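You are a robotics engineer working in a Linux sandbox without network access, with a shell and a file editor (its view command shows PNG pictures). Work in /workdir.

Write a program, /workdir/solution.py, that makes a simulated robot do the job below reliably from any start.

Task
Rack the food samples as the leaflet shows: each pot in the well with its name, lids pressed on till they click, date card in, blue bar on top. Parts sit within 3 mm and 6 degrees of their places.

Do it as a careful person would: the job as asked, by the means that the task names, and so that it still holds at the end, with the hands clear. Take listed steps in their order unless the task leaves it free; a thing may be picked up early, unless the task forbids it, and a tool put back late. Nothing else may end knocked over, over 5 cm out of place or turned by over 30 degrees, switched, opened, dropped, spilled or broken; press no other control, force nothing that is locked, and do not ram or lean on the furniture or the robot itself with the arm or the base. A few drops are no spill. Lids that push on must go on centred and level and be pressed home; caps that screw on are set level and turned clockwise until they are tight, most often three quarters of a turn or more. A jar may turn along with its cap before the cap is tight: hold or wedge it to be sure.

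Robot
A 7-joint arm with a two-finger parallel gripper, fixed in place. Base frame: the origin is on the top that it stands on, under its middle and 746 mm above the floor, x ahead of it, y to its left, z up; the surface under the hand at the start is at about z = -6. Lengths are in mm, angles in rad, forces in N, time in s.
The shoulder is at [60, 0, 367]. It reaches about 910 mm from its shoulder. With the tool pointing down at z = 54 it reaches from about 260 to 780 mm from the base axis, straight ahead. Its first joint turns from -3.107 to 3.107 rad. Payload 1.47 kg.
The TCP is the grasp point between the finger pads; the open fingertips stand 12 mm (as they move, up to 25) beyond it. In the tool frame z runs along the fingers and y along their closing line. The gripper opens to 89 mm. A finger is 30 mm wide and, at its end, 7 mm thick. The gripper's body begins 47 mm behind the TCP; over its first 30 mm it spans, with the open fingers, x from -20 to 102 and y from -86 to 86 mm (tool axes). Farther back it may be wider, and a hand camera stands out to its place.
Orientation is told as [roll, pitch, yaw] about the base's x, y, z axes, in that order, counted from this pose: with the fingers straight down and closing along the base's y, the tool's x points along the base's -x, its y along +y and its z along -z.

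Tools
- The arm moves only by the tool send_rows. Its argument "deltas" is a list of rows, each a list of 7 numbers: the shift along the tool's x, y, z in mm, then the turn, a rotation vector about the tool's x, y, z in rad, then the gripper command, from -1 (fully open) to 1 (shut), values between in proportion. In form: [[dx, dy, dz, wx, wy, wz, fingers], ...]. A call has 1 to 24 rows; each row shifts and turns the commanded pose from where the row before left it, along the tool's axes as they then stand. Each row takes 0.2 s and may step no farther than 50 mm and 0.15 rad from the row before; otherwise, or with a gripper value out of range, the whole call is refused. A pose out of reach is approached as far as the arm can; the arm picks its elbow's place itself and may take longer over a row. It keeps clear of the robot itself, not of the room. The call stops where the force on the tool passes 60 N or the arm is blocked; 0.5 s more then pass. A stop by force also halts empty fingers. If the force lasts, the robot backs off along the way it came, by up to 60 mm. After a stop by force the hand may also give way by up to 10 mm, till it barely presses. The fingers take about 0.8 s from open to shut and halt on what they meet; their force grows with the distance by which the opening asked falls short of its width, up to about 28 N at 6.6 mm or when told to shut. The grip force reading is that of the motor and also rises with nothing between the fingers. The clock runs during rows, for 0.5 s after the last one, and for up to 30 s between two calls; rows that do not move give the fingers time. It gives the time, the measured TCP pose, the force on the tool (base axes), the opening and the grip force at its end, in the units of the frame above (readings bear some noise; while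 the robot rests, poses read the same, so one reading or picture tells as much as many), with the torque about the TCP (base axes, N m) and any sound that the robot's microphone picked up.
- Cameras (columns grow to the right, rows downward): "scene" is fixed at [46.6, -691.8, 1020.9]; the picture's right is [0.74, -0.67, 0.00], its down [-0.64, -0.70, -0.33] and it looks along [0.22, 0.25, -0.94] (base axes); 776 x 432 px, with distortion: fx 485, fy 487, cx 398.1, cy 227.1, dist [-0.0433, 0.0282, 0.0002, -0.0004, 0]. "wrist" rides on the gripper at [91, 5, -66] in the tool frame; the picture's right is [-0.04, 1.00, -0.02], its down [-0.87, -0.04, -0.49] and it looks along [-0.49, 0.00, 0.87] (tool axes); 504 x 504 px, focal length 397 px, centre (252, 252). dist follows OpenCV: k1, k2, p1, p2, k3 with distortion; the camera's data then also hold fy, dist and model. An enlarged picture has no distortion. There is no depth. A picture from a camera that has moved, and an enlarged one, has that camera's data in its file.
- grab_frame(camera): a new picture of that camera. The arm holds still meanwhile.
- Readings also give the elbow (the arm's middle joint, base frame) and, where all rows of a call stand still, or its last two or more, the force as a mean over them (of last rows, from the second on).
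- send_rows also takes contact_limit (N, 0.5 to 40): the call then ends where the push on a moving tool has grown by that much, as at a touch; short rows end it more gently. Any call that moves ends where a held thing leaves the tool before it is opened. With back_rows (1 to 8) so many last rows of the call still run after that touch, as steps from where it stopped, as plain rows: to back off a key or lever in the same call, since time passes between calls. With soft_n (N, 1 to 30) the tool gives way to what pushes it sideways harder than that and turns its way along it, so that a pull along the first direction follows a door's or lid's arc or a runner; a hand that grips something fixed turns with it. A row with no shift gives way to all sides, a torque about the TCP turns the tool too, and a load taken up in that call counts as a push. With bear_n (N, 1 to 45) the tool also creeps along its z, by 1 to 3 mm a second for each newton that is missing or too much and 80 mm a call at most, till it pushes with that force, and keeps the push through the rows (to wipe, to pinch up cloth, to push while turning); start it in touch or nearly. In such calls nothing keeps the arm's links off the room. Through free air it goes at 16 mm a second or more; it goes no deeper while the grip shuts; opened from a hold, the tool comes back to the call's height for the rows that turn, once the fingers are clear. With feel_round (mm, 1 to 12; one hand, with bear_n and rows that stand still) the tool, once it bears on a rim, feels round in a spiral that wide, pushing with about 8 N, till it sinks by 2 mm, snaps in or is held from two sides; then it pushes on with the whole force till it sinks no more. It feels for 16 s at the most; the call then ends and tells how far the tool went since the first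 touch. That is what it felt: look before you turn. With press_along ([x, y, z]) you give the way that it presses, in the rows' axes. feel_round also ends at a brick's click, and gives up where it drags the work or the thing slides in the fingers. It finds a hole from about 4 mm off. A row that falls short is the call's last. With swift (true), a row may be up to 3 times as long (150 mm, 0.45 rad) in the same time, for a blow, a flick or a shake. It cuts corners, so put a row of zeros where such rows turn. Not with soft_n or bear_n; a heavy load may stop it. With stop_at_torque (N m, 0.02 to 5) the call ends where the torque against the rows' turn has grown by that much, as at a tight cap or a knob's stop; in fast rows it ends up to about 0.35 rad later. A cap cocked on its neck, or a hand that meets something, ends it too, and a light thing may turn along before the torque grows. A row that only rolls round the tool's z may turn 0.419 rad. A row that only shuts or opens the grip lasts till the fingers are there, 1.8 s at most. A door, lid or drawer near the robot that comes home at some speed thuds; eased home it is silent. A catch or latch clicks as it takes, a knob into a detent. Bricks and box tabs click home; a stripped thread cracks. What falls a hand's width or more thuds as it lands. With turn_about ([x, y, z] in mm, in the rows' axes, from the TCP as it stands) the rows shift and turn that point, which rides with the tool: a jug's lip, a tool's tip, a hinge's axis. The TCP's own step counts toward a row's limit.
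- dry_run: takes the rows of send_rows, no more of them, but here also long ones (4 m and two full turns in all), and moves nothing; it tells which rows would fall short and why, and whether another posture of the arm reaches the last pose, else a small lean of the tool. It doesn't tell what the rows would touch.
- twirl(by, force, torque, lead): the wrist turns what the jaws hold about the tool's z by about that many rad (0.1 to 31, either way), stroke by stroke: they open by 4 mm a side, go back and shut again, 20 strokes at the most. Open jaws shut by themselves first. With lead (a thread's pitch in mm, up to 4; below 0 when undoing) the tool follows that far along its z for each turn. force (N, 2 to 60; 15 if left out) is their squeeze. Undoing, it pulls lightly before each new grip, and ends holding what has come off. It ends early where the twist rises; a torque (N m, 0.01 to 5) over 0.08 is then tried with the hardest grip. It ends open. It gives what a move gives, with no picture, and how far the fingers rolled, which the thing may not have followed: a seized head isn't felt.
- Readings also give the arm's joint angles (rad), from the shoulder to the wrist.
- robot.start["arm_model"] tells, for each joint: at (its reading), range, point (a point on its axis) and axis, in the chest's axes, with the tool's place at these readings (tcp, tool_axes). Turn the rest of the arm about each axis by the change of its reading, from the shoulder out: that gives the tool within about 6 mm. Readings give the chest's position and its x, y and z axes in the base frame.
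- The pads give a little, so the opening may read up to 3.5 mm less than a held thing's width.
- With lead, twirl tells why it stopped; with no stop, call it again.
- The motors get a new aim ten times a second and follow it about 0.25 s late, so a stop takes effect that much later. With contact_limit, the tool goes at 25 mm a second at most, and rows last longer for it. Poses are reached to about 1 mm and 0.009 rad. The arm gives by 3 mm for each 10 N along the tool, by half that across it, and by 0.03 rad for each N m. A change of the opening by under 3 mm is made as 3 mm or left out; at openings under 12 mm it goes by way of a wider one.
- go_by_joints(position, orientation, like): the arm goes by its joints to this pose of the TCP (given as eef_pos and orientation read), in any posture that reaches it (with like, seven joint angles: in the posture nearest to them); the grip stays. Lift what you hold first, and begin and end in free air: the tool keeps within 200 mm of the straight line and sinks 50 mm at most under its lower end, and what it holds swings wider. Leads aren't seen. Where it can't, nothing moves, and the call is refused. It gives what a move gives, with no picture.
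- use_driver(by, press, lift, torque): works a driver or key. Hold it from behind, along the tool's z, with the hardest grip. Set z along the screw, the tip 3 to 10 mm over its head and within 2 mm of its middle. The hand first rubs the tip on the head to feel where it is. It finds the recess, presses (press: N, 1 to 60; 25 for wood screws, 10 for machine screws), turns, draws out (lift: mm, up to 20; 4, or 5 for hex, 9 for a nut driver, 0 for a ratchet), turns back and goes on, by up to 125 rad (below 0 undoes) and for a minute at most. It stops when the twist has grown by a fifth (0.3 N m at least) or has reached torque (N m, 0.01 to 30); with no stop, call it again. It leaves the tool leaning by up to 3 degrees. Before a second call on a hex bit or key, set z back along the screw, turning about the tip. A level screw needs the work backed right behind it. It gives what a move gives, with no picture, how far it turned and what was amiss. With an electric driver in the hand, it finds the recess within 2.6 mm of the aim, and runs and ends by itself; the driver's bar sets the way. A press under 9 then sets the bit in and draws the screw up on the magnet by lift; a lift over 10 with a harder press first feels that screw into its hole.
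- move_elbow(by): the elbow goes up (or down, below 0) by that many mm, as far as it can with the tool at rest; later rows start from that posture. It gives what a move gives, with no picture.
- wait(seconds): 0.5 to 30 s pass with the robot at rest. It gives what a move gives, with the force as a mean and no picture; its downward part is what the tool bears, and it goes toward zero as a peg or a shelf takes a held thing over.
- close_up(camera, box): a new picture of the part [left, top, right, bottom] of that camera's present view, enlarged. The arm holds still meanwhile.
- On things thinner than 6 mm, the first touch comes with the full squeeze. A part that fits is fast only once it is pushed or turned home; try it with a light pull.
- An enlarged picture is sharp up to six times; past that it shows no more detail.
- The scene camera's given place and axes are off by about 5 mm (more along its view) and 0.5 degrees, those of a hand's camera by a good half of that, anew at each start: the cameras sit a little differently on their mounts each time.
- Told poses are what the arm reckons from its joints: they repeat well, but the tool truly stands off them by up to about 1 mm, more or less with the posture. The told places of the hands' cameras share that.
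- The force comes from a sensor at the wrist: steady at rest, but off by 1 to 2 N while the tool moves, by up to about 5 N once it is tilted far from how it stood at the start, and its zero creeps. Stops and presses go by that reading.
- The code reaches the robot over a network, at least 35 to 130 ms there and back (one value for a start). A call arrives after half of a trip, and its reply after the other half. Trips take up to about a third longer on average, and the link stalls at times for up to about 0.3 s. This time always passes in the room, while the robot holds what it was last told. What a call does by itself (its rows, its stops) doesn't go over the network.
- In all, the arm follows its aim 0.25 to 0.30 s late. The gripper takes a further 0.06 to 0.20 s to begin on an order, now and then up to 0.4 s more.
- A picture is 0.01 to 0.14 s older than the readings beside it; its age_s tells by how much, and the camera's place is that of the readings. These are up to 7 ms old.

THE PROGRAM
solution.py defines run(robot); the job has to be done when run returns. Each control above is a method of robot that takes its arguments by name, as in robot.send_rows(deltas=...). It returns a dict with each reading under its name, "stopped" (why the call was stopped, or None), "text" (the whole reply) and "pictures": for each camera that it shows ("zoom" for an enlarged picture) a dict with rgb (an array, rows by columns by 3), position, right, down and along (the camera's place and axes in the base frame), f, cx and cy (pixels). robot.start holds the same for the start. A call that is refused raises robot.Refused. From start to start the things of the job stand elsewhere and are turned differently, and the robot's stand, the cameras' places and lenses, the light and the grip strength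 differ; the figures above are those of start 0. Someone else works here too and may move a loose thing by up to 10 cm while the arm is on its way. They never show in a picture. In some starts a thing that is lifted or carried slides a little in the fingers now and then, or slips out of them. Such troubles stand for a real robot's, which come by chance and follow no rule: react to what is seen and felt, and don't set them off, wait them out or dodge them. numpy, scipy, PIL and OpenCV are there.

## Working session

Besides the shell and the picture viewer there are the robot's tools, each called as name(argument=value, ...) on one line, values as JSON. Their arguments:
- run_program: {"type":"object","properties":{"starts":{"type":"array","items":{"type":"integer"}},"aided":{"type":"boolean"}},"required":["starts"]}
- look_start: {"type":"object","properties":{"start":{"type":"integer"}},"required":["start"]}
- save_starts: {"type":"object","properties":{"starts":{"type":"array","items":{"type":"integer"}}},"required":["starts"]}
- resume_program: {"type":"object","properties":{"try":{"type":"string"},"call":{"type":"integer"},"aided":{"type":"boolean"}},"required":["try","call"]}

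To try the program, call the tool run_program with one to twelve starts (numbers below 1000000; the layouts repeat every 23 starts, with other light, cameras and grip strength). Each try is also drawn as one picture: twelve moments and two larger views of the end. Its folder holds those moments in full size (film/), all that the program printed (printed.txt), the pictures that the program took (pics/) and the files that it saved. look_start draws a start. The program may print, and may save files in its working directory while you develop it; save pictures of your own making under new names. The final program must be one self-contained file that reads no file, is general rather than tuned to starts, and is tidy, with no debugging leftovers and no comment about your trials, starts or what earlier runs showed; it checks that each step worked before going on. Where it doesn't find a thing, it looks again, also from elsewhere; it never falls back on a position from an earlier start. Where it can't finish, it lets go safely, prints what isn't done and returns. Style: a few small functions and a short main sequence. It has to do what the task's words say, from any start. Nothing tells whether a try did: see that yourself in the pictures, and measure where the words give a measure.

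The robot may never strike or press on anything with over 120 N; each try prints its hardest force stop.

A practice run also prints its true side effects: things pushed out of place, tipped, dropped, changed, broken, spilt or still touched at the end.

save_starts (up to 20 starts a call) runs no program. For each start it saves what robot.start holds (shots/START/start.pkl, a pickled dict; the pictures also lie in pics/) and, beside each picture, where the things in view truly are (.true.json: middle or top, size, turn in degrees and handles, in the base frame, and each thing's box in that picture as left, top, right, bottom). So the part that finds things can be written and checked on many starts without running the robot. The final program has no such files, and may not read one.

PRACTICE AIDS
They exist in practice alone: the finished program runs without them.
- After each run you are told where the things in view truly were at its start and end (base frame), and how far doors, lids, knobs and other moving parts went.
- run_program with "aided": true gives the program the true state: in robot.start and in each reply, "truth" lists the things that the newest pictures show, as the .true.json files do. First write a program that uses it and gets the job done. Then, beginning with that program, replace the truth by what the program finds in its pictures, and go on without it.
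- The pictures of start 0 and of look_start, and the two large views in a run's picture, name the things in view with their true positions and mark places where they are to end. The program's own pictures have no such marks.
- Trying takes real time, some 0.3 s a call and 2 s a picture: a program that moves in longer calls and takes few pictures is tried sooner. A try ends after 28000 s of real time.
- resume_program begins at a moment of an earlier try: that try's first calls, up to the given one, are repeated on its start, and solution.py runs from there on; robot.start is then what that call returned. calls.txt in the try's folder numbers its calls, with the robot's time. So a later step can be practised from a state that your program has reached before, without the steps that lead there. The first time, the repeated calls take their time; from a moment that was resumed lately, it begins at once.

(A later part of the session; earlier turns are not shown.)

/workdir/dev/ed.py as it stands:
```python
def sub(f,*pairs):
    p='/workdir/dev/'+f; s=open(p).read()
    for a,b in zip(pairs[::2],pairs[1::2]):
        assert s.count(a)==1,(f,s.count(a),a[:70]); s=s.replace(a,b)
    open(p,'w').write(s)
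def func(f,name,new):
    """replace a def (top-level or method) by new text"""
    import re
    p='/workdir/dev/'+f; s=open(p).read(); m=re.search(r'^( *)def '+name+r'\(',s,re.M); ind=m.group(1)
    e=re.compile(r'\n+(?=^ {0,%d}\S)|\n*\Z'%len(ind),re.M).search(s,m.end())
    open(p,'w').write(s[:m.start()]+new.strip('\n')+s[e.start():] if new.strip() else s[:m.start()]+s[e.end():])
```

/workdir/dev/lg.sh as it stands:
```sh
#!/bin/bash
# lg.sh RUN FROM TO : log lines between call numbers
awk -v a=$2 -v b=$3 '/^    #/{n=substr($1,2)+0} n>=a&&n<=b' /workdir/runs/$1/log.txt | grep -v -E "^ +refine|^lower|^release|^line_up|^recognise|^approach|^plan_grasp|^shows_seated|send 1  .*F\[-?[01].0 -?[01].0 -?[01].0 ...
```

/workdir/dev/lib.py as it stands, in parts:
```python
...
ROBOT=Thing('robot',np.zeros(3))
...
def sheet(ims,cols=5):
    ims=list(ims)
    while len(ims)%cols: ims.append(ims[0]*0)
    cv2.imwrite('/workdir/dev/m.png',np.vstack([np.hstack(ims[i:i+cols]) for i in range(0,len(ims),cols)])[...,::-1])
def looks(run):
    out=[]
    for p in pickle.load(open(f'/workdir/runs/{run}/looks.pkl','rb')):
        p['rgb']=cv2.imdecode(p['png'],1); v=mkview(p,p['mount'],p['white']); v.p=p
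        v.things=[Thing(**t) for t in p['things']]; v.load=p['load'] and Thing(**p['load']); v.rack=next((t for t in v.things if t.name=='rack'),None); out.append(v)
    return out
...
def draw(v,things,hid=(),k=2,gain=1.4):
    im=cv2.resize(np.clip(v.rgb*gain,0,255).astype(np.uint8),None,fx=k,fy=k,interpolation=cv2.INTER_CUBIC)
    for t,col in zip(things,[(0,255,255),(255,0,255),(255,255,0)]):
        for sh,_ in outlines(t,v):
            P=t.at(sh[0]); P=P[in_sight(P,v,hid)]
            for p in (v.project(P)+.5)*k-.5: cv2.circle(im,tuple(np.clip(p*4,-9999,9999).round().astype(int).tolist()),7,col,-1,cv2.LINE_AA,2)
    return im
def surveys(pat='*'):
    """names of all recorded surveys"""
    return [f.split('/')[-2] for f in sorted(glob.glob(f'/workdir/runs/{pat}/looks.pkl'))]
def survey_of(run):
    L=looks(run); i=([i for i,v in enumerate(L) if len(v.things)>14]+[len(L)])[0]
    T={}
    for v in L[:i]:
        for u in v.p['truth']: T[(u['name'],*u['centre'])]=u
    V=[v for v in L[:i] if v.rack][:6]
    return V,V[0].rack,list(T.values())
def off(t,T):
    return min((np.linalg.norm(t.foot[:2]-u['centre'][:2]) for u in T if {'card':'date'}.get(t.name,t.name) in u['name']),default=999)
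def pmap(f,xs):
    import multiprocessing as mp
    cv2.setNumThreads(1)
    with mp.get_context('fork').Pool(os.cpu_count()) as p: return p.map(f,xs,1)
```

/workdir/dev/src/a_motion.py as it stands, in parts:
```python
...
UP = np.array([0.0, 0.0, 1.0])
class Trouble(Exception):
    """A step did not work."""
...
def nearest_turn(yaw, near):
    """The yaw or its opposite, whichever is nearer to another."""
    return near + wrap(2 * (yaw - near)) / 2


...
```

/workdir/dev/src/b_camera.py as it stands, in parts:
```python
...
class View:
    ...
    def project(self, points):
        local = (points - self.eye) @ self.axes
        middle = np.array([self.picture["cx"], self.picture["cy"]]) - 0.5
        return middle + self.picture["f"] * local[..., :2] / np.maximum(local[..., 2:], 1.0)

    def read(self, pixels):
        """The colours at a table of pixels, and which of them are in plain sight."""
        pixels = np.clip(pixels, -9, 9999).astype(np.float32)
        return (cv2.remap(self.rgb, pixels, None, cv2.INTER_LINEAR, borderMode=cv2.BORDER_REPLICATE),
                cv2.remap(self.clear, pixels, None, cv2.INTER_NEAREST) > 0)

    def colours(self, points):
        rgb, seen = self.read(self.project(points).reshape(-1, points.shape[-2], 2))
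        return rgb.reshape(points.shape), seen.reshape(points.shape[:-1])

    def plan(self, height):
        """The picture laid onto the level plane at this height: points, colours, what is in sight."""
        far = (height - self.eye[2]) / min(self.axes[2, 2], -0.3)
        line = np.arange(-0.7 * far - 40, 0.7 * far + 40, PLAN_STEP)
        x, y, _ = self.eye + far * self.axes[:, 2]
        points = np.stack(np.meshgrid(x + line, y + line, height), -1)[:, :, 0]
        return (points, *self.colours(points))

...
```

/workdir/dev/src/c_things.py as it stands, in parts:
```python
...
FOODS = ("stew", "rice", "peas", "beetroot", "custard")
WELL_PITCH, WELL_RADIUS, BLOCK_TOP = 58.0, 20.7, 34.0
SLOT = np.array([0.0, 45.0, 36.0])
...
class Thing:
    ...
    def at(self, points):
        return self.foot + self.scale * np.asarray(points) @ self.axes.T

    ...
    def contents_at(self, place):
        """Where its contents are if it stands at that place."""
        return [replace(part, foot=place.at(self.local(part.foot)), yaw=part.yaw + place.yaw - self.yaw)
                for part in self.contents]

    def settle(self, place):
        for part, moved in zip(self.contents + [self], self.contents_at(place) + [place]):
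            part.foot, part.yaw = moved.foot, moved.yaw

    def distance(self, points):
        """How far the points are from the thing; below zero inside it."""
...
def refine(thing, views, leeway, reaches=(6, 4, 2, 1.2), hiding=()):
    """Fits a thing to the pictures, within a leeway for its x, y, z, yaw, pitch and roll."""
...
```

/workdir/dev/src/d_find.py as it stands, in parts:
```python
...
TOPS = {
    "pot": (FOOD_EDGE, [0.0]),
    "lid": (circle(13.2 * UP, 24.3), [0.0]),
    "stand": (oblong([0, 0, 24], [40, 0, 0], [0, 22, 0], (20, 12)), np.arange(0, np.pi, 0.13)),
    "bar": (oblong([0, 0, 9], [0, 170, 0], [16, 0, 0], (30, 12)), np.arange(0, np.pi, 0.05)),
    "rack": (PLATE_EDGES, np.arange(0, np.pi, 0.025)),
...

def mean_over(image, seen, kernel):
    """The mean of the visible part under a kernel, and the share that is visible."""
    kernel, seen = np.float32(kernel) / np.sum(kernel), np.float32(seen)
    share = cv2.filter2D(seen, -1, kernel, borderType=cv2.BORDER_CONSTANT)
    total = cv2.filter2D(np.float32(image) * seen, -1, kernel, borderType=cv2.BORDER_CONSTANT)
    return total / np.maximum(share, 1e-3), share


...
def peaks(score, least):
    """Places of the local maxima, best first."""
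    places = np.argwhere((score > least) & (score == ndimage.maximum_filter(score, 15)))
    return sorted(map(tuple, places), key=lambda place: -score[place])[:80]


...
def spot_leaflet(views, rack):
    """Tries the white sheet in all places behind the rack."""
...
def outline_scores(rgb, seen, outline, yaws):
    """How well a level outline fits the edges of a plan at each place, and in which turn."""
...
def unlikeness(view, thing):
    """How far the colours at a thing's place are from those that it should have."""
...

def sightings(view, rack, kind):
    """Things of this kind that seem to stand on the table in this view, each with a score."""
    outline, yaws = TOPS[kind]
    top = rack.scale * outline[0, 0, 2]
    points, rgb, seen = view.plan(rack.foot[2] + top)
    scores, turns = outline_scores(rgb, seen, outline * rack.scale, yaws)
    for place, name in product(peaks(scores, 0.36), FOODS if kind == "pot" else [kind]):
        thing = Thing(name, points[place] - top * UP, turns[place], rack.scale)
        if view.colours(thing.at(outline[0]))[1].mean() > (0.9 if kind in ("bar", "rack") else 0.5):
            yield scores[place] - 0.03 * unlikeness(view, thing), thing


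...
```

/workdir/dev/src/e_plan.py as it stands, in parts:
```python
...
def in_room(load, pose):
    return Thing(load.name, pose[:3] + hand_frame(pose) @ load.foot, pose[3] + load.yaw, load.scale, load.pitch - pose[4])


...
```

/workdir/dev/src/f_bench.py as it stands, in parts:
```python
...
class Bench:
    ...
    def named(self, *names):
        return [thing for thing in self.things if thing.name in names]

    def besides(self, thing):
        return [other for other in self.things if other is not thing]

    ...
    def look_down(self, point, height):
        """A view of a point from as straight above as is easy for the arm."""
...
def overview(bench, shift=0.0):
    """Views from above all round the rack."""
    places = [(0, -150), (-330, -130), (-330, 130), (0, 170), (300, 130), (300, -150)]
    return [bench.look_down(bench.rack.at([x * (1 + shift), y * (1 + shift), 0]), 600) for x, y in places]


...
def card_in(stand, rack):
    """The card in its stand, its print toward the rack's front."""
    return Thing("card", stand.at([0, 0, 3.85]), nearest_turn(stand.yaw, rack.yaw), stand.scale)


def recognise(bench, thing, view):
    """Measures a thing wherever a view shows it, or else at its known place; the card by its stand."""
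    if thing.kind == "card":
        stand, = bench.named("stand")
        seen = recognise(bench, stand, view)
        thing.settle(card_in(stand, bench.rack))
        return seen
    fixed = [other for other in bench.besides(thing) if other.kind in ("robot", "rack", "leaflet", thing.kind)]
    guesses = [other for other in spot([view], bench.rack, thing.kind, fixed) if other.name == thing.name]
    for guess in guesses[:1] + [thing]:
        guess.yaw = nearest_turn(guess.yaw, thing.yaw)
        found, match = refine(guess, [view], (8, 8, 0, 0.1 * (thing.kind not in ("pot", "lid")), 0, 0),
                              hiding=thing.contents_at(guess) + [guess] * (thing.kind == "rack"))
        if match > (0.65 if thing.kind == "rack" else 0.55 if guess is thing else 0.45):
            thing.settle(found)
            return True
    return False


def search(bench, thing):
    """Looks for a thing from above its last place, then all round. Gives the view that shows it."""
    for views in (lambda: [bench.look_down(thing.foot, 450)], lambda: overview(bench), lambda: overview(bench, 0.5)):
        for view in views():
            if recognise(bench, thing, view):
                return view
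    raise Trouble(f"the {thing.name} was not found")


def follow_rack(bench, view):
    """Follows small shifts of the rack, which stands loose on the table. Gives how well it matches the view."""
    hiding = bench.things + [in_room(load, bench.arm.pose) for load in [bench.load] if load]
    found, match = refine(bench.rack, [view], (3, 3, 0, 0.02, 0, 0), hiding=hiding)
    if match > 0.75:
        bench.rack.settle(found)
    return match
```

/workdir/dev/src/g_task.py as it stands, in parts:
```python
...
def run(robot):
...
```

```bash
cd /workdir/dev && grep -n "bring bar" -A 60 ../runs/019_start18/log.txt | cut -c1-200 | head -70; cat t7.py; cat t6.py
```

```text
628:bring bar
629-approach bar bar
630-    #327 send 1  t552 [415.4 293.7 184.4] [0.0 0.0 -1.71] F[-1.0 -0.0 -0.0] w48.0/0 q[0.4 0.2 0.2 2.3 -0.1 0.7 -0.7]  
631-plan_grasp bar bar
632-  -> [240.79 211.62 35.76 6.09 0.0] stretch 219 spin -1.1 
633-    #328 send 14  t556 [240.7 212.0 105.6] [0.0 0.0 2.95] F[-1.0 -1.0 -0.0] w48.0/0 q[0.5 -0.1 0.4 2.9 0.1 0.3 1.0]  
634-    #329 send 1  t556 [240.6 211.9 105.7] [0.0 0.0 2.95] F[-1.0 -1.0 -0.0] w48.0/0 q[0.5 -0.1 0.4 2.9 0.1 0.3 1.0]  
635-    look 55 #330
636-recognise bar
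637-      refine bar d [0.2 0.3 0.0] m 0.50 err[0.4 0.7 0.1] tilt 0.0/0.0 true 0 dyaw 0.1
638-  -> False
639-search bar
640-    #331 send 11  t560 [390.9 388.4 344.5] [-0.0 -0.0 -2.28] F[-1.0 -0.0 -0.0] w48.0/0 q[0.6 0.1 0.3 1.8 -0.0 1.2 0.0]  
641-    #332 go_b 0  t562 [286.2 296.3 360.6] [0.0 0.24 -2.28] F[-1.0 -0.0 -0.0] w48.0/0 q[0.3 -0.6 0.5 2.5 0.4 1.0 -0.3]  
642-    #333 send 1  t562 [286.5 296.3 360.7] [0.0 0.24 -2.28] F[-1.0 -0.0 -0.0] w48.0/0 q[0.3 -0.6 0.5 2.5 0.4 1.0 -0.3]  
643-    look 56 #334
644-recognise bar
645-      refine bar d [0.5 -1.9 0.0] m 0.68 err[0.1 -54.5 0.1] tilt 0.0/0.0 true 0 dyaw 0.2
646-  -> err[0.1 -54.5 0.1] tilt 0.0/0.0 true 0 dyaw 0.2
647-plan_grasp bar bar
648-  -> [251.1 265.54 35.76 2.95 0.0] stretch 265 spin 2.0 
649-    #335 go_b 0  t565 [358.4 414.0 344.6] [0.0 0.0 -2.2] F[-1.0 -0.0 -0.0] w48.0/0 q[0.9 0.1 0.0 1.8 -0.0 1.2 0.0]  
650-    #336 send 17  t569 [251.7 265.6 106.2] [0.0 0.0 -0.19] F[-1.0 -1.0 -0.0] w48.0/0 q[0.9 0.1 0.1 2.8 -0.0 0.3 -2.0]  
651-    #337 send 1  t570 [251.6 265.4 106.3] [0.0 0.0 -0.19] F[-1.0 -0.0 -0.0] w48.0/0 q[0.9 0.1 0.1 2.8 -0.0 0.3 -2.0]  
652-    look 57 #338
653-recognise bar
654-      refine bar d [-0.5 0.8 0.0] m 0.35 err[-0.4 -53.6 0.1] tilt 0.0/0.0 true 0 dyaw 0.2
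655-  -> False
656-search bar
657-    #339 send 17  t575 [358.4 413.7 345.2] [0.0 0.0 -2.2] F[-0.0 -0.0 0.0] w48.0/0 q[0.8 0.1 0.1 1.8 -0.0 1.2 0.0]  
658-    #340 go_b 0  t577 [267.3 321.6 354.6] [0.0 0.34 -2.19] F[-0.0 -0.0 -0.0] w48.0/0 q[0.2 -0.7 0.7 2.6 0.6 0.9 -0.4]  
659-    #341 send 1  t578 [267.0 320.9 354.6] [0.0 0.34 -2.19] F[-0.0 -0.0 -0.0] w48.0/0 q[0.2 -0.7 0.7 2.6 0.6 0.9 -0.4]  
660-    look 58 #342
661-recognise bar
662-      refine bar d [0.3 1.6 0.0] m 0.54 err[-0.1 -104.4 0.1] tilt 0.0/0.0 true 0 dyaw 0.2
663-  -> err[-0.1 -104.4 0.1] tilt 0.0/0.0 true 0 dyaw 0.2
664-plan_grasp bar bar
665-  -> [260.61 314.58 35.76 2.95 0.0] stretch 309 spin 2.0 
666-    #343 go_b 0  t580 [335.6 430.1 345.1] [-0.0 -0.0 -2.14] F[-0.0 -0.0 -0.0] w48.0/0 q[1.0 0.1 0.0 1.8 -0.0 1.2 0.0]  
667-    #344 send 17  t584 [260.5 314.6 105.0] [0.0 0.0 -0.19] F[-0.0 -1.0 -0.0] w48.0/0 q[0.8 0.2 0.2 2.6 -0.1 0.4 -1.9]  
668-    #345 send 1  t585 [260.7 314.5 105.2] [0.0 0.0 -0.19] F[-0.0 -0.0 -1.0] w48.0/0 q[0.8 0.2 0.2 2.6 -0.1 0.4 -1.9]  
669-    look 59 #346
670-recognise bar
671-      refine bar d [0.0 -0.6 0.0] m 0.37 err[0.2 -105.1 0.1] tilt 0.0/0.0 true 0 dyaw 0.1
672-  -> False
673-search bar
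674-    #347 send 17  t590 [334.7 430.1 345.1] [0.0 -0.0 -2.14] F[-1.0 -0.0 -0.0] w48.0/0 q[0.9 0.1 0.1 1.8 -0.0 1.2 0.0]  
675-    #348 go_b 0  t592 [253.3 340.5 349.1] [0.0 0.44 -2.13] F[-0.0 -0.0 -0.0] w48.0/0 q[1.9 -0.8 -0.7 2.6 -0.8 0.8 0.6]  
676-    #349 send 1  t592 [254.1 340.5 349.3] [0.0 0.43 -2.14] F[-1.0 -0.0 0.0] w48.0/0 q[1.9 -0.8 -0.7 2.6 -0.8 0.8 0.6]  
677-    look 60 #350
678-recognise bar
679-      refine bar d [-0.2 1.0 0.0] m 0.52 err[-0.3 -103.4 0.1] tilt 0.0/0.0 true 0 dyaw 0.2
680-  -> False
681-    #351 go_b 0  t595 [201.9 366.8 498.5] [0.0 0.44 -2.01] F[-0.0 -0.0 -0.0] w48.0/0 q[1.2 -0.6 0.0 2.3 -0.0 1.1 0.1]  
682-    #352 send 1  t596 [202.3 366.5 498.7] [0.0 0.44 -2.01] F[-1.0 -0.0 0.0] w48.0/0 q[1.2 -0.6 0.0 2.3 -0.0 1.1 0.1]  
683-    look 61 #353
684-    #354 go_b 0  t598 [243.1 642.1 493.4] [-0.0 0.58 -1.89] F[-0.0 -1.0 -0.0] w48.0/0 q[1.3 0.2 0.0 1.5 -0.0 0.8 0.1]  
685-    #355 send 1  t599 [243.5 641.9 493.3] [-0.0 0.58 -1.89] F[-0.0 -0.0 0.0] w48.0/0 q[1.3 0.2 0.0 1.5 -0.0 0.8 0.1]  
686-    look 62 #356
687-    #357 go_b 0  t600 [460.1 555.1 488.8] [0.0 0.74 -2.23] F[-0.0 -0.0 0.0] w48.0/0 q[0.7 0.2 0.3 1.7 -0.2 0.5 0.2]  
688-    #358 send 1  t601 [461.0 555.6 488.6] [0.0 0.74 -2.23] F[-0.0 -0.0 0.0] w48.0/0 q[0.7 0.2 0.3 1.7 -0.2 0.5 0.2]  
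from lib import *
def one(run):
    V,rack,T=survey_of(run); things=[ROBOT,rack,spot_leaflet(V,rack)]; out=[]
    for kind in ('lid','bar','pot','stand'):
        S=spot(V,rack,kind,things)
        for name in (FOODS if kind=='pot' else [kind]):
            good=[t for t in S if t.name==name and off(t,T)<20]; bad=[t for t in S if t.name==name and off(t,T)>=20]
            def m(t):
                f,q=refine(t,V,(8,8,0,.2*(kind in('bar','stand')),0,0),(10,6,3,2),things); return f'{t.score:.2f},{q:.2f}'+(f'@{off(t,T):.0f}>{off(f,T):.0f}' if 4<max(off(t,T),off(f,T))<20 else '')
            n=5 if kind=='lid' else 1
            if len(good)<n or bad or good[n-1].score<.55 or kind=='stand' or off(good[0],T)>4: out.append(f"{name[:4]} {m(good[n-1]) if len(good)>=n else 'MISS'}"+(' F'+m(bad[0]) if bad else ''))
            new=good[:n]
            things=things+new
    return run+' '+' | '.join(out)
R={r.split('_')[1]:r for r in surveys()}
print(*pmap(one,R.values()),sep='\n')
from lib import *
# survey result against the truth
for f in sorted(glob.glob('/workdir/runs/%s/looks.pkl'%sys.argv[1])):
    run=f.split('/')[-2]; L=looks(run); i=[i for i,v in enumerate(L) if len(v.things)>14][0]
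    T=[u for v in L[:i] for u in v.p['truth']]; out=[]
    for t in L[i].things[3:]:
        key={'card':'date'}.get(t.name,t.name); d=min((np.linalg.norm(t.foot[:2]-u['centre'][:2]) for u in T if key in u['name']),default=999)
        if d>5: out.append(f'{t.name} {t.foot[:2].round()} {d:.0f}')
    print(run,i,out)
```

```bash
cd /workdir/dev
grep -n "tilt 9\|tilt 8" ../runs/019_start6/log.txt | head -8 | cut -c1-160; ./lg.sh 019_start6 196 215 | grep -E "look|moved|->" | head; cat > t8.py <<'E'
from lib import *
A=looks('019_start18'); B=looks('019_start15'); C=looks('019_start6')
ims=[]
for v in A[55:57]:
    bar=[t for t in v.things if t.name=='bar'][0]; ims.append(draw(v,[bar],k=1))
ims.append(draw(B[60],[],k=1)); ims.append(draw(B[51],[],k=1))
I=[i for i,v in enumerate(C) if any('beet' in u['name'] and u.get('tilt',0)>60 for u in v.p['truth'])]
print(I)
for i in I:
    u=[u for u in C[i].p['truth'] if 'beet' in u['name']][0]
    if i in I[:3] or C[i].eye[2]<300: print(i,u,C[i].eye.round())
near=sorted(I,key=lambda i:np.linalg.norm(C[i].eye-[u for u in C[i].p['truth'] if 'beet' in u['name']][0]['centre']))
ims+= [draw(C[I[0]],[],k=1),draw(C[near[0]],[],k=1)]
sheet(ims,3)
E
python3 t8.py | cut -c1-300 | head -8
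```

```text
246:      moved beetroot sample pot [308.0, 84.0, 28.0] [477.0, -137.0, 20.0] tilt 89
look 40 #203
-> err[1 0.5 2.2] tilt 0/0 true 0 dyaw -0.6
-> seated beetroot [0.5 2.3] 0.64 50
look 41 #206
-> err[201.4 -223.3 9.6] tilt 0/0 true 89
-> [231.75 -310.98 55.76 -1.57 0] stretch 287 spin -0.5 
look 42 #211
-> False
look 43 #215
-> err[201.5 -223.4 9.6] tilt 0/0 true 89
[28, 29, 30, 31, 32, 33, 34, 35, 36, 37, 38, 39, 40, 41, 42, 43, 44, 45, 46, 47, 48, 49, 50, 51, 52, 53, 54, 55, 56, 57, 58, 59, 60, 61, 62, 63, 64, 65, 66, 67, 68, 69, 70, 71, 72, 73, 74, 75, 76, 77, 78, 79, 80, 81, 82, 83, 84, 85, 86, 87, 88, 89, 90, 91, 92, 93, 94, 95, 96, 97, 98, 99, 100, 101, 1
28 {'name': 'beetroot sample pot', 'centre': [477.0, -137.0, 20.0], 'size': [42.0, 42.0, 57.0], 'yaw': -26.0, 'tilt': 89, 'foot_top_z': [-4.0, 45.0]} [ 334. -344.  450.]
29 {'name': 'beetroot sample pot', 'centre': [477.0, -137.0, 20.0], 'size': [42.0, 42.0, 57.0], 'yaw': -26.0, 'tilt': 89, 'foot_top_z': [-4.0, 45.0]} [ 403. -275.  450.]
30 {'name': 'beetroot sample pot', 'centre': [477.0, -137.0, 20.0], 'size': [42.0, 42.0, 57.0], 'yaw': -26.0, 'tilt': 89, 'foot_top_z': [-4.0, 45.0]} [ 390. -203.  191.]
32 {'name': 'beetroot sample pot', 'centre': [477.0, -137.0, 20.0], 'size': [42.0, 42.0, 57.0], 'yaw': -26.0, 'tilt': 89, 'foot_top_z': [-4.0, 45.0]} [ 463. -180.   94.]
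34 {'name': 'beetroot sample pot', 'centre': [477.0, -137.0, 20.0], 'size': [42.0, 42.0, 57.0], 'yaw': -26.0, 'tilt': 89, 'foot_top_z': [-4.0, 45.0]} [ 422. -190.  161.]
37 {'name': 'beetroot sample pot', 'centre': [477.0, -137.0, 20.0], 'size': [42.0, 42.0, 57.0], 'yaw': -26.0, 'tilt': 89, 'foot_top_z': [-4.0, 45.0]} [ 456. -178.   94.]
38 {'name': 'beetroot sample pot', 'centre': [477.0, -137.0, 20.0], 'size': [42.0, 42.0, 57.0], 'yaw': -26.0, 'tilt': 89, 'foot_top_z': [-4.0, 45.0]} [ 370. -224.  192.]
```

View /workdir/dev/m.png

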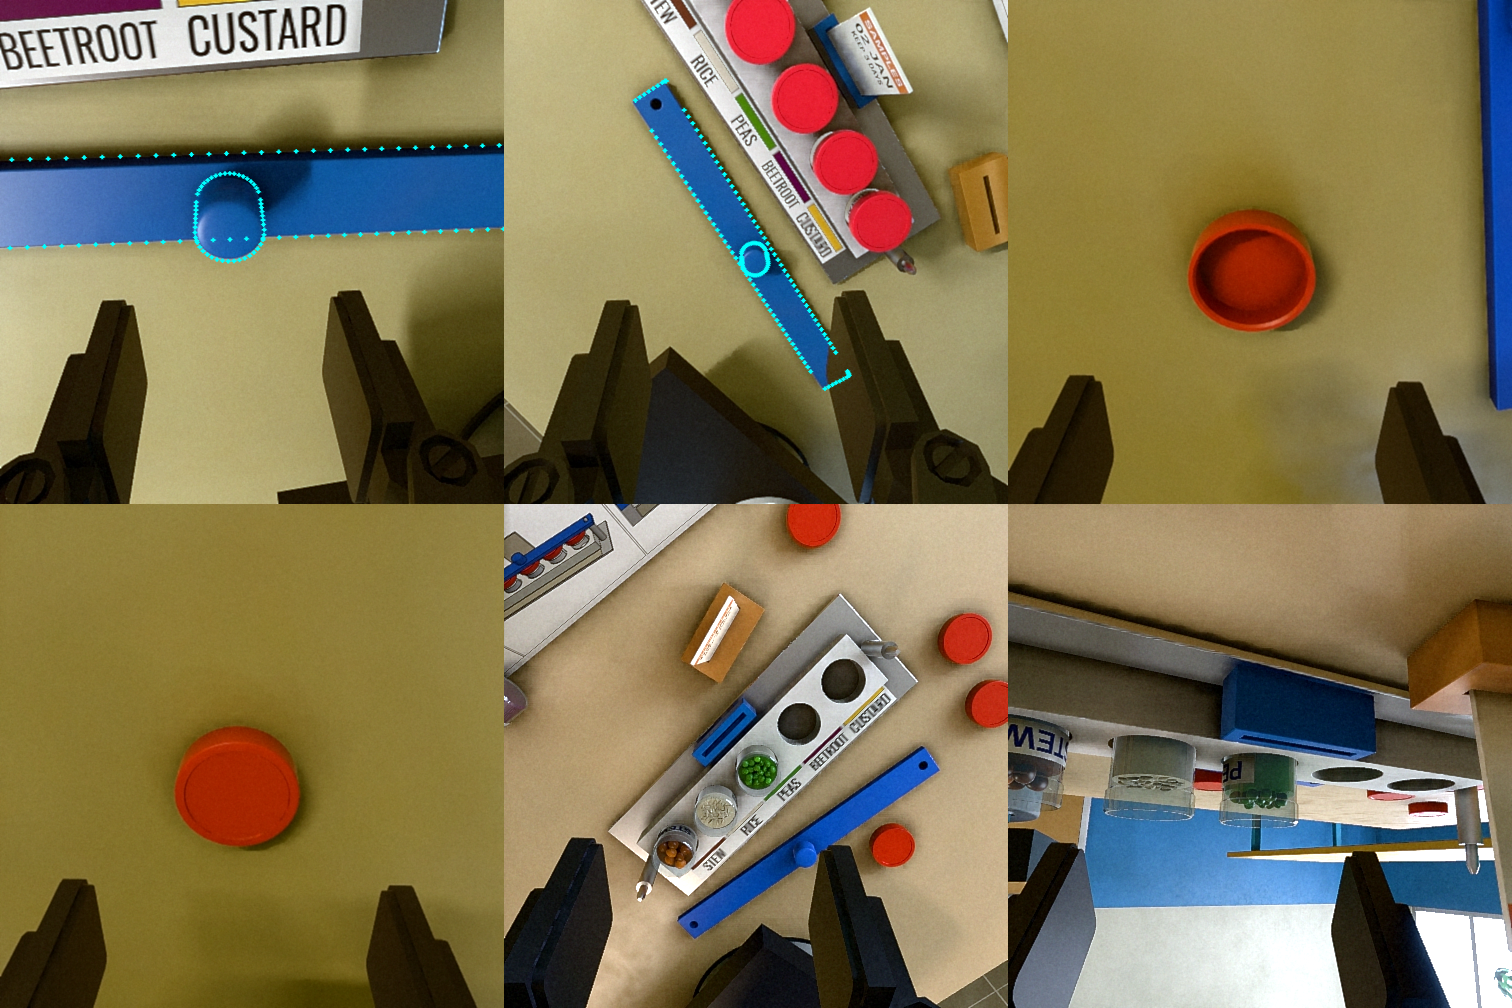

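```bash
cd /workdir/dev && ./lg.sh 019_start6 134 200 | grep -E "look|moved|->|TROU|search" | cut -c1-120 | head -42; cat > t8.py <<'E'
from lib import *
C=looks('019_start6')
ims=[]
for i in range(28,60):
    v=C[i]; U=[u for u in v.p['truth'] if 'beet' in u['name']]
    if not U: continue
    c=v.project(np.array(U[0]['centre']))
    if (c>30).all() and (c<474).all():
        d=np.linalg.norm(v.eye-U[0]['centre']); W=150*397/d; k=300/W
        im=cv2.warpAffine(np.clip(v.rgb*1.3,0,255).astype(np.uint8),np.c_[np.eye(2)*k,150-k*c],(300,300),flags=cv2.INTER_CUBIC)
        cv2.putText(im,f'{i} {d:.0f}',(5,20),0,.6,(255,255,255),2); ims.append(im)
sheet(ims[:8],4)
E
python3 t8.py
```

```text
!! TROUBLE in insert the hand did not arrive (stopped in row 23: the held thing left the tool
search rack
moved beetroot sample pot [308, 84, 28] [477, -137, 20] tilt 89
look 28 #141
-> err[0.7 0.6 2.2] tilt 0/0 true 0 dyaw -0.6
-> seated beetroot [0.7 2.5] 0.66 49
search beetroot
look 29 #144
-> err[20.7 -191.2 9.6] tilt 0/0 true 89
-> [304.27 -221.49 55.76 0.26 0] stretch 262 spin 1 
look 30 #149
-> False
search beetroot
look 31 #153
-> err[17 -195.5 9.6] tilt 0/0 true 89
-> [308.89 -216.89 61.33 0.26 -0.8] stretch 403 spin 1 regrasp
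look 32 #157
-> False
search beetroot
look 33 #161
-> err[15.6 -195.7 9.6] tilt 0/0 true 89
-> [299.98 -217.77 57.17 0.26 -0.3] stretch 300 spin 1 regrasp
look 34 #165
-> err[15.9 -198.2 9.6] tilt 0/0 true 89
!! TROUBLE in take the beetroot is not between the fingers
search rack
look 35 #175
-> err[1.1 0.4 2.2] tilt 0/0 true 0 dyaw -0.6
-> seated beetroot [0.5 2.6] 0.64 48
search beetroot
look 36 #178
-> err[13.5 -202 9.6] tilt 0/0 true 89
-> [301.56 -215.74 61.33 0.26 -0.8] stretch 395 spin 1 regrasp
look 37 #183
-> err[11.5 -211.4 9.6] tilt 0/0 true 89
-> [282.15 -219.76 55.76 0 0] stretch 245 spin 0.8 
look 38 #186
-> err[11.4 -212.1 9.6] tilt 0/0 true 89
look 39 #194
-> load beetroot [0 0 -54.5] err[201.7 -222.7 62.6] tilt 0/0 true 89
!! TROUBLE in lower the beetroot has slipped out
!! TROUBLE in insert the beetroot has slipped out
```

View /workdir/dev/m.png

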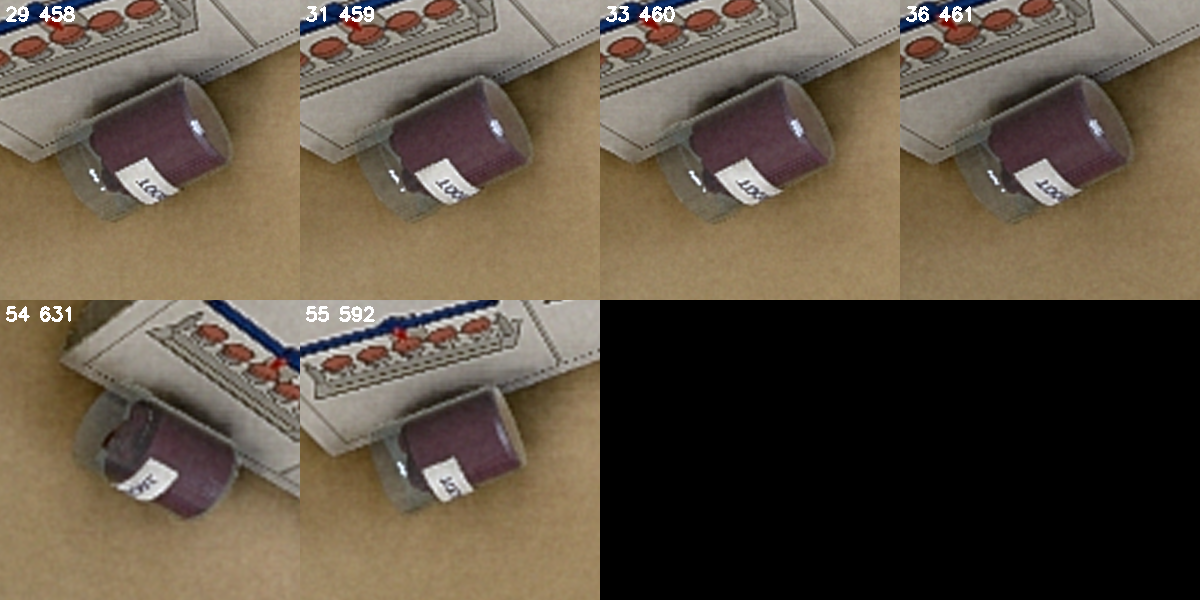

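```bash
cd /workdir/dev
cat ed.py; cat > e1.py <<'E'
from ed import *
func('src/d_find.py','spot','''def measure(guess, views, hiding):
    """Fits a thing that stands on the table."""
    return refine(guess, views, (8, 8, 0, 0.15 * (guess.kind not in ROUND), 0, 0), (10, 6, 3, 1.5), hiding)


def spot(views, rack, kind, others):
    """The things of a kind in these views, surest first; others are known things, which may hide them."""
    guesses, found, things = [], [], []
    for score, guess in sorted((pair for view in views for pair in sightings(view, rack, kind, others)), key=best_first):
        if all(other.name != guess.name or np.linalg.norm(other.at([30, 0, 0]) - guess.at([30, 0, 0])) > 8 for other in guesses):
            thing, match = measure(guess, views, others + [guess] * (kind == "rack"))
            thing.score = (round(float(score), 2), round(float(match), 2))  # DEV
            guesses.append(guess)
            found.append((score + match, thing))
    for score, thing in sorted(found, key=best_first):
        if score > SURE and all(other.distance(thing.foot) > 10 for other in things):
            things.append(thing)
    return things
''')
func('src/d_find.py','sightings','''def sightings(view, rack, kind, others):
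    """Things of this kind that seem to stand on the table in this view, each with a score."""
    outline, yaws = TOPS[kind]
    top = rack.scale * outline[0, 0, 2]
    points, rgb, seen = view.plan(rack.foot[2] + top)
    scores, turns = outline_scores(rgb, seen, outline * rack.scale, yaws)
    for place, name in product(peaks(scores, 0.36), FOODS if kind == "pot" else [kind]):
        thing = Thing(name, points[place] - top * UP, turns[place], rack.scale)
        score, ray = scores[place] - 0.03 * unlikeness(view, thing), np.linspace(points[place], view.eye, 80)
        if (score > 0.28 and view.colours(thing.at(outline[0]))[1].mean() > (0.7 if kind in ("bar", "rack") else 0.5)
                and all(other.distance(ray).min() > 4 for other in others)):
            yield score, thing


def best_first(pair):
    return -pair[0]
''')
sub('src/d_find.py','''

def mean_over''','''SURE = 1.1


def mean_over''')
sub('src/c_things.py','WELL_PITCH, WELL_RADIUS','ROUND = ("pot", "lid")\nWELL_PITCH, WELL_RADIUS')
import re,glob
for f in glob.glob('src/[e-g]*.py'):
    s=open(f).read(); open(f,'w').write(s.replace('in ("pot", "lid")','in ROUND'))
E
python3 e1.py; cat > t7.py <<'E'
from lib import *
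import lib; lib.SURE=0.85
def one(run):
    t0=time.time(); V,rack,T=survey_of(run); things=[ROBOT,rack,spot_leaflet(V,rack)]; out=[]
    for kind in ('lid','bar','pot','stand'):
        S=spot(V,rack,kind,things)
        for name in (FOODS if kind=='pot' else [kind]):
            good=[t for t in S if t.name==name and off(t,T)<20]; bad=[t for t in S if t.name==name and off(t,T)>=20]
            n=5 if kind=='lid' else 1; e=max([off(t,T) for t in good],default=0)
            if len(good)<n or bad or sum(good[n-1].score)<1.35 or e>3: out.append(f"{name[:4]} {good[n-1].score if len(good)>=n else 'MISS'}"+(f' @{e:.0f}' if e>3 else '')+(f' F{bad[0].score}' if bad else ''))
            things=things+good[:n]
    return f'{run[9:]} {time.time()-t0:.0f}s '+' | '.join(out)
R={r.split('_')[1]:r for r in surveys()}
print(*pmap(one,R.values()),sep='\n')
E
time python3 t7.py
```

```text
def sub(f,*pairs):
    p='/workdir/dev/'+f; s=open(p).read()
    for a,b in zip(pairs[::2],pairs[1::2]):
        assert s.count(a)==1,(f,s.count(a),a[:70]); s=s.replace(a,b)
    open(p,'w').write(s)
def func(f,name,new):
    """replace a def (top-level or method) by new text"""
    import re
    p='/workdir/dev/'+f; s=open(p).read(); m=re.search(r'^( *)def '+name+r'\(',s,re.M); ind=m.group(1)
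    e=re.compile(r'\n+(?=^ {0,%d}\S)|\n*\Z'%len(ind),re.M).search(s,m.end())
    open(p,'w').write(s[:m.start()]+new.strip('\n')+s[e.start():] if new.strip() else s[:m.start()]+s[e.end():])
12 17s cust (0.92, 0.74) F(0.3, 0.65)
3 17s lid (0.9, 0.7) @5 | bar (0.95, 0.74) @4 | rice (0.66, 0.88) @4 F(0.36, 0.59) | peas (0.74, 0.73) @4 | beet (0.93, 0.79) @4 | cust (0.84, 0.8) @4 | stan (0.8, 0.81) @5
7 16s rice (0.73, 0.89) F(0.38, 0.67) | stan (0.49, 0.7)
9 17s rice (0.89, 0.88) F(0.33, 0.71) | stan (0.72, 0.9) F(0.47, 0.54)
21 19s rice (0.92, 0.88) F(0.29, 0.67)
22 18s rice (0.86, 0.97) F(0.33, 0.63) | peas (0.92, 0.79) @3 | cust (0.89, 0.87) @4
6 17s rice (0.87, 0.94) F(0.38, 0.57) | peas (0.95, 0.71) @4 | beet (0.74, 0.92) F(0.29, 0.59)
1 18s rice (0.7, 0.91) F(0.32, 0.55) | stan (0.66, 0.87) F(0.53, 0.35)
15 17s cust (0.94, 0.87) F(0.36, 0.73)
16 17s rice (0.4, 0.95) F(0.34, 0.59)
18 17s 
5 18s rice (0.61, 0.9) F(0.41, 0.61) | peas (0.94, 0.69) @4
real	1m45.692s
user	3m13.892s
sys	0m5.944s
```

```bash
cd /workdir/dev && cat > e1.py <<'E'
from ed import *
func('src/d_find.py','measure','')
func('src/d_find.py','spot','''def spot(views, rack, kind, others, expected=()):
    """The things of a kind in these views, surest first; others are known things, which may hide them."""
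    pairs = [(0.65, thing) for thing in expected] + [pair for view in views for pair in sightings(view, rack, kind, others)]
    guesses, found, things = [], [], []
    for score, guess in sorted(pairs, key=best_first):
        if all(other.name != guess.name or np.linalg.norm(other.at(SLOT) - guess.at(SLOT)) > 8 for other in guesses):
            hiding = others + (rack.contents_at(guess) + [guess]) * (kind == "rack")
            thing, match = refine(guess, views, (8, 8, 0, 0.15 * (kind not in ROUND), 0, 0), (10, 6, 3, 1.5), hiding)
            thing.score = (round(float(score), 2), round(float(match), 2))  # DEV
            guesses.append(guess)
            found.append((score + match, thing))
    for score, thing in sorted(found, key=best_first):
        if score > SURE[kind] and all(other.distance(thing.foot) > 10 for other in things):
            things.append(thing)
    return things
''')
sub('src/d_find.py','SURE = 1.1\n','''# What the score of a sighting and the match of the whole outline have to add up to.
SURE = {"pot": 1.2, "lid": 1.2, "stand": 1.1, "bar": 1.1, "rack": 1.25}
''')
func('src/f_bench.py','recognise','''def recognise(bench, thing, view):
    """Measures a thing wherever a view shows it; the card by its stand."""
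    if thing.kind == "card":
        stand, = bench.named("stand")
        seen = recognise(bench, stand, view)
        thing.settle(card_in(stand, bench.rack))
        return seen
    fixed = [other for other in bench.besides(thing) if other.kind in ("robot", "rack", "leaflet", thing.kind)]
    for found in spot([view], bench.rack, thing.kind, fixed, [thing]):
        if found.name == thing.name:
            thing.settle(replace(found, yaw=nearest_turn(found.yaw, thing.yaw)))
            return True
    return False
''')
sub('src/d_find.py','''        thing = Thing(name, points[place] - top * UP, turns[place], rack.scale)
        score, ray''','''        thing = Thing(name, points[place] - top * UP, nearest_turn(turns[place], rack.yaw), rack.scale)
        score, ray''')
E
python3 e1.py; cat > t8.py <<'E'
from lib import *
import lib,re
for k in lib.SURE: lib.SURE[k]=0.9
def one(run):
    Ls=looks(run); T=open(f'/workdir/runs/{run}/log.txt').read(); out=[]; seen={}
    for i,name in re.findall(r'look (\d+) #\d+\n(?:recognise card\n)?recognise (\w+)',T):
        v=Ls[int(i)]; key=(name,v.eye[2]>300); seen[key]=seen.get(key,0)+1
        if seen[key]>(6 if name=='lid' else 2): continue
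        th=min((t for t in v.things if t.name==name),key=lambda t:np.linalg.norm(t.foot-v.p['at']))
        v.rack.contents=[t for t in v.things if t.foot[2]>v.rack.foot[2]+6 and t.kind!='robot']
        fixed=[o for o in v.things if o is not th and o.kind in ('robot','rack','leaflet',th.kind)]
        S=[t for t in spot([v],v.rack,th.kind,fixed,[th]) if t.name==name]
        TT=[u for w in Ls[max(0,int(i)-1):int(i)+1] for u in w.p['truth']]
        if not S: out.append(f'{i} {name} none'); continue
        e=off(S[0],TT)
        if e>(3.5 if name=='rack' else 2) and e<900 or sum(S[0].score)<1.35: out.append(f'{i}{"^"*int(key[1])} {name} {S[0].score} e{e:.0f}')
    return f'{run} '+' | '.join(out)
print(*pmap(one,surveys('01[789]_*')),sep='\n')
E
time python3 t8.py
```

```text
017_start21 13 stew (0.65, 0.64) e1
018_start21 13 stew (0.65, 0.69) e1
018_start7 13 stew (0.69, 0.64) e1
019_start1 16 rice (0.73, 0.59) e1
019_start15 27^ beetroot (0.96, 0.72) e2
019_start16 20^ rice (0.65, 0.77) e7 | 27 beetroot (0.65, 0.69) e1 | 56 stand (0.65, 0.63) e4 | 59 bar (0.65, 0.54) e1
019_start18 55 bar (0.65, 0.5) e1 | 57 bar (0.65, 0.35) e47
019_start22 14 stew (0.79, 0.46) e2 | 16^ rack (0.75, 0.97) e4 | 17^ stew (0.93, 0.82) e4
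019_start5 14 stew (0.65, 0.6) e1 | 21 peas (0.75, 0.58) e1
019_start6 15 stew (0.65, 0.64) e1 | 21 peas (0.74, 0.52) e1 | 24 beetroot (0.65, 0.86) e2 | 29^ beetroot (0.65, 0.73) e197
019_start7 13 stew (0.66, 0.61) e1 | 52 bar (0.65, 0.55) e0
real	0m30.287s
user	0m53.850s
sys	0m2.949s
```

```bash
cd /workdir/dev && cat > e1.py <<'E'
from ed import *
sub('src/d_find.py','SURE = {"pot": 1.2, "lid": 1.2, "stand": 1.1, "bar": 1.1, "rack": 1.25}','SURE = 1.15','(0.65, thing)','(0.73, thing)')
func('src/f_bench.py','recognise','''def recognise(bench, thing, views, close=False):
    """Measures a thing wherever the views show it, the card by its stand; from close by, its last place is tried too."""
    if thing.kind == "card":
        stand, = bench.named("stand")
        seen = recognise(bench, stand, views, close)
        thing.settle(card_in(stand, bench.rack))
        return seen
    fixed = [other for other in bench.besides(thing) if other.kind in ("robot", "rack", "leaflet", thing.kind)]
    for found in spot(views, bench.rack, thing.kind, fixed, [thing] * close):
        if found.name == thing.name:
            thing.settle(replace(found, yaw=nearest_turn(found.yaw, thing.yaw)))
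            return True
    return False
''')
func('src/f_bench.py','search','''def search(bench, thing):
    """Looks for a thing from above its last place, then all round. Gives the views that show it."""
    for shift in (None, 0.0, 0.5):
        views = [bench.look_down(thing.foot, 450)] if shift is None else overview(bench, shift)
        if recognise(bench, thing, views):
            return views
    raise Trouble(f"the {thing.name} was not found")
''')
func('src/f_bench.py','follow_rack','''def follow_rack(bench, views):
    """Follows small shifts of the rack, which stands loose on the table. Gives how well it matches the views."""
    hiding = bench.things + [in_room(load, bench.arm.pose) for load in [bench.load] if load]
    found, match = refine(bench.rack, views, (3, 3, 0, 0.02, 0, 0), hiding=hiding)
    if match > 0.75:
        bench.rack.settle(found)
    return match
''')
E
python3 e1.py; cat t_plan.py | head -40; ./lg.sh 019_start16 0 2000 | grep -B6 -A3 "search rice" | cut -c1-150 | head -30; grep -n "refine rack.* m 0.[234]" -B6 ../runs/019_start16/log.txt ../runs/019_start18/log.txt | grep -E "look|refine rack" | cut -c1-120
```

```text
from lib import *
from lay import layout
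def scene(L):
    th=layout(L); g=lambda n:[t for t in th if n in t['name']]
    rk=g('rack')[0]; s=rk['size'][0]/344; z=rk['foot_top_z'][0]
    mk=lambda n,t,dy=0:Thing(n,np.r_[t['centre'][:2],z],np.radians(t.get('yaw',0))+dy,s)
    rack=mk('rack',rk).nudged([0,2,0,0,0,0]); lf=mk('leaflet',g('leaf')[0]).nudged([0,-97*s,0,0,0,-LEAFLET_LEAN])
    pots=[mk(f,g(f)[0]) for f in FOODS if g(f)]; lids=[mk('lid',t) for t in g('lid')][:5]
    st=mk('stand',(g('stand')+g('date'))[0]); card=mk('card',(g('stand')+g('date'))[0]).nudged([0,0,4,0,0,0]); bar=mk('bar',g('bar')[0]); bar.yaw=rack.yaw+np.pi/2+wrap(2*(bar.yaw-rack.yaw))/2
    return rack,[ROBOT,rack,lf,st]+pots+lids+[card,bar]
if __name__=='__main__':
  for L in map(int,sys.argv[1:]):
    rack,things=scene(L); out=[]; n=0; t0=time.time()
    for t in things[4:]:
        if t.kind=='pot': p=WELLS[FOODS.index(t.name)]-23*UP
        elif t.kind=='lid': p=WELLS[n]+23*UP; n+=1
        else: p={'card':[0,45,10],'bar':[0,0,69]}[t.kind]
        seat=Thing(t.name,rack.at(p),rack.yaw+(np.pi/2 if t.kind=='bar' else 0),rack.scale)
        things.remove(t)
        try:
            load,gr,po=plan_grasp(t,seat,things); e=effort(gr[None],things,jaws_for(t,11))[0]; e2=0 if po is None else strain(po)
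            if load.pitch or e>3 or e2>3: out.append(f"{t.name[:4]} r{bearing(gr)[0]:.0f} p{load.pitch} sp{spin(gr):.1f} st{stretch(gr):.0f} gap{clearance(gr,things,jaws_for(t,11)):.0f} e{e:.0f}"+(' RE' if po is None else f' >{stretch(po):.0f}'))
        except Trouble as x: out.append(str(x).upper())
        things.append(seat)
    print(L,round(time.time()-t0,1),' | '.join(out))
-> seated stew [0.1 0.2] 0.86 6
bring rice
-> [61.87 268.08 49.73 1.57 -0.1] stretch 226 spin 0 
#65 send 12  t103 [61.2 274.8 120.4] [0 -0.1 -1.57] F[0 0 0] w67.2/0 q[1.1 -0.1 0.5 2.9 0.1 0.5 -0.1]  
look 17 #67
-> False
search rice
#68 send 11  t107 [63.1 510.3 345.1] [0 0 -1.58] F[0 0 0] w67.2/0 q[1.1 0.1 0.5 1.8 -0.1 1.2 0.1]  
#69 go_b 0  t109 [91.1 365.7 366] [0 0.2 -1.57] F[0 0 0] w67.2/0 q[0.9 -0.6 0.4 2.5 0.3 1.1 -0.4]  
look 18 #71
-> err[3.4 14.8 0.6] tilt 0/0 true 0
-> [69.38 269.84 49.54 1.57 0] stretch 206 spin 0 
#72 go_b 0  t112 [78.3 509.7 344.7] [0 0 -1.6] F[0 0 0] w67.2/0 q[1.6 0.1 0 1.8 0 1.2 0]  
#73 send 11  t114 [69.3 269.5 119.6] [0 0 -1.58] F[0 0 0] w67.2/0 q[1.5 -0.1 0 3 0 0.3 0]  
look 19 #75
-> False
search rice
#76 send 11  t118 [77.2 509.1 344.7] [0 0 -1.6] F[0 0 0] w67.2/0 q[1.5 0.1 0.1 1.8 0 1.2 0]  
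#77 go_b 0  t120 [101.6 364.9 365.7] [0 0.2 -1.6] F[0 0 0] w67.2/0 q[0.8 -0.6 0.5 2.5 0.4 1.1 -0.4]  
look 20 #79
../runs/019_start16/log.txt-578-    look 55 #307
../runs/019_start16/log.txt:580:      refine rack d [2.6 -2.5 0.0] m 0.26 err[-26.0 130.1 0.2] tilt 0.0/0.0 true 0 dyaw 
../runs/019_start16/log.txt-671-    look 62 #348
../runs/019_start16/log.txt:673:      refine rack d [1.4 -5.0 0.0] m 0.26 err[-30.3 130.7 0.2] tilt 0.0/0.0 true 0 dyaw 
../runs/019_start18/log.txt-1120-    look 135 #600
../runs/019_start18/log.txt:1122:      refine rack d [2.2 3.5 0.0] m 0.49 err[-69.5 0.2 -0.3] tilt 0.0/0.0 true 0 dyaw -
../runs/019_start18/log.txt-1420-    look 185 #766
../runs/019_start18/log.txt:1422:      refine rack d [1.2 2.9 0.0] m 0.49 err[-81.9 0.3 -0.3] tilt 0.0/0.0 true 0 dyaw -
../runs/019_start18/log.txt-1689-    look 229 #914
../runs/019_start18/log.txt:1691:      refine rack d [-3.7 3.4 0.0] m 0.47 err[-84.8 0.4 -0.3] tilt 0.0/0.0 true 0 dyaw 
../runs/019_start18/log.txt-2227-    look 317 #1210
../runs/019_start18/log.txt:2229:      refine rack d [-1.7 3.0 0.0] m 0.48 err[-84.8 0.2 -0.3] tilt 0.0/0.0 true 0 dyaw 
```

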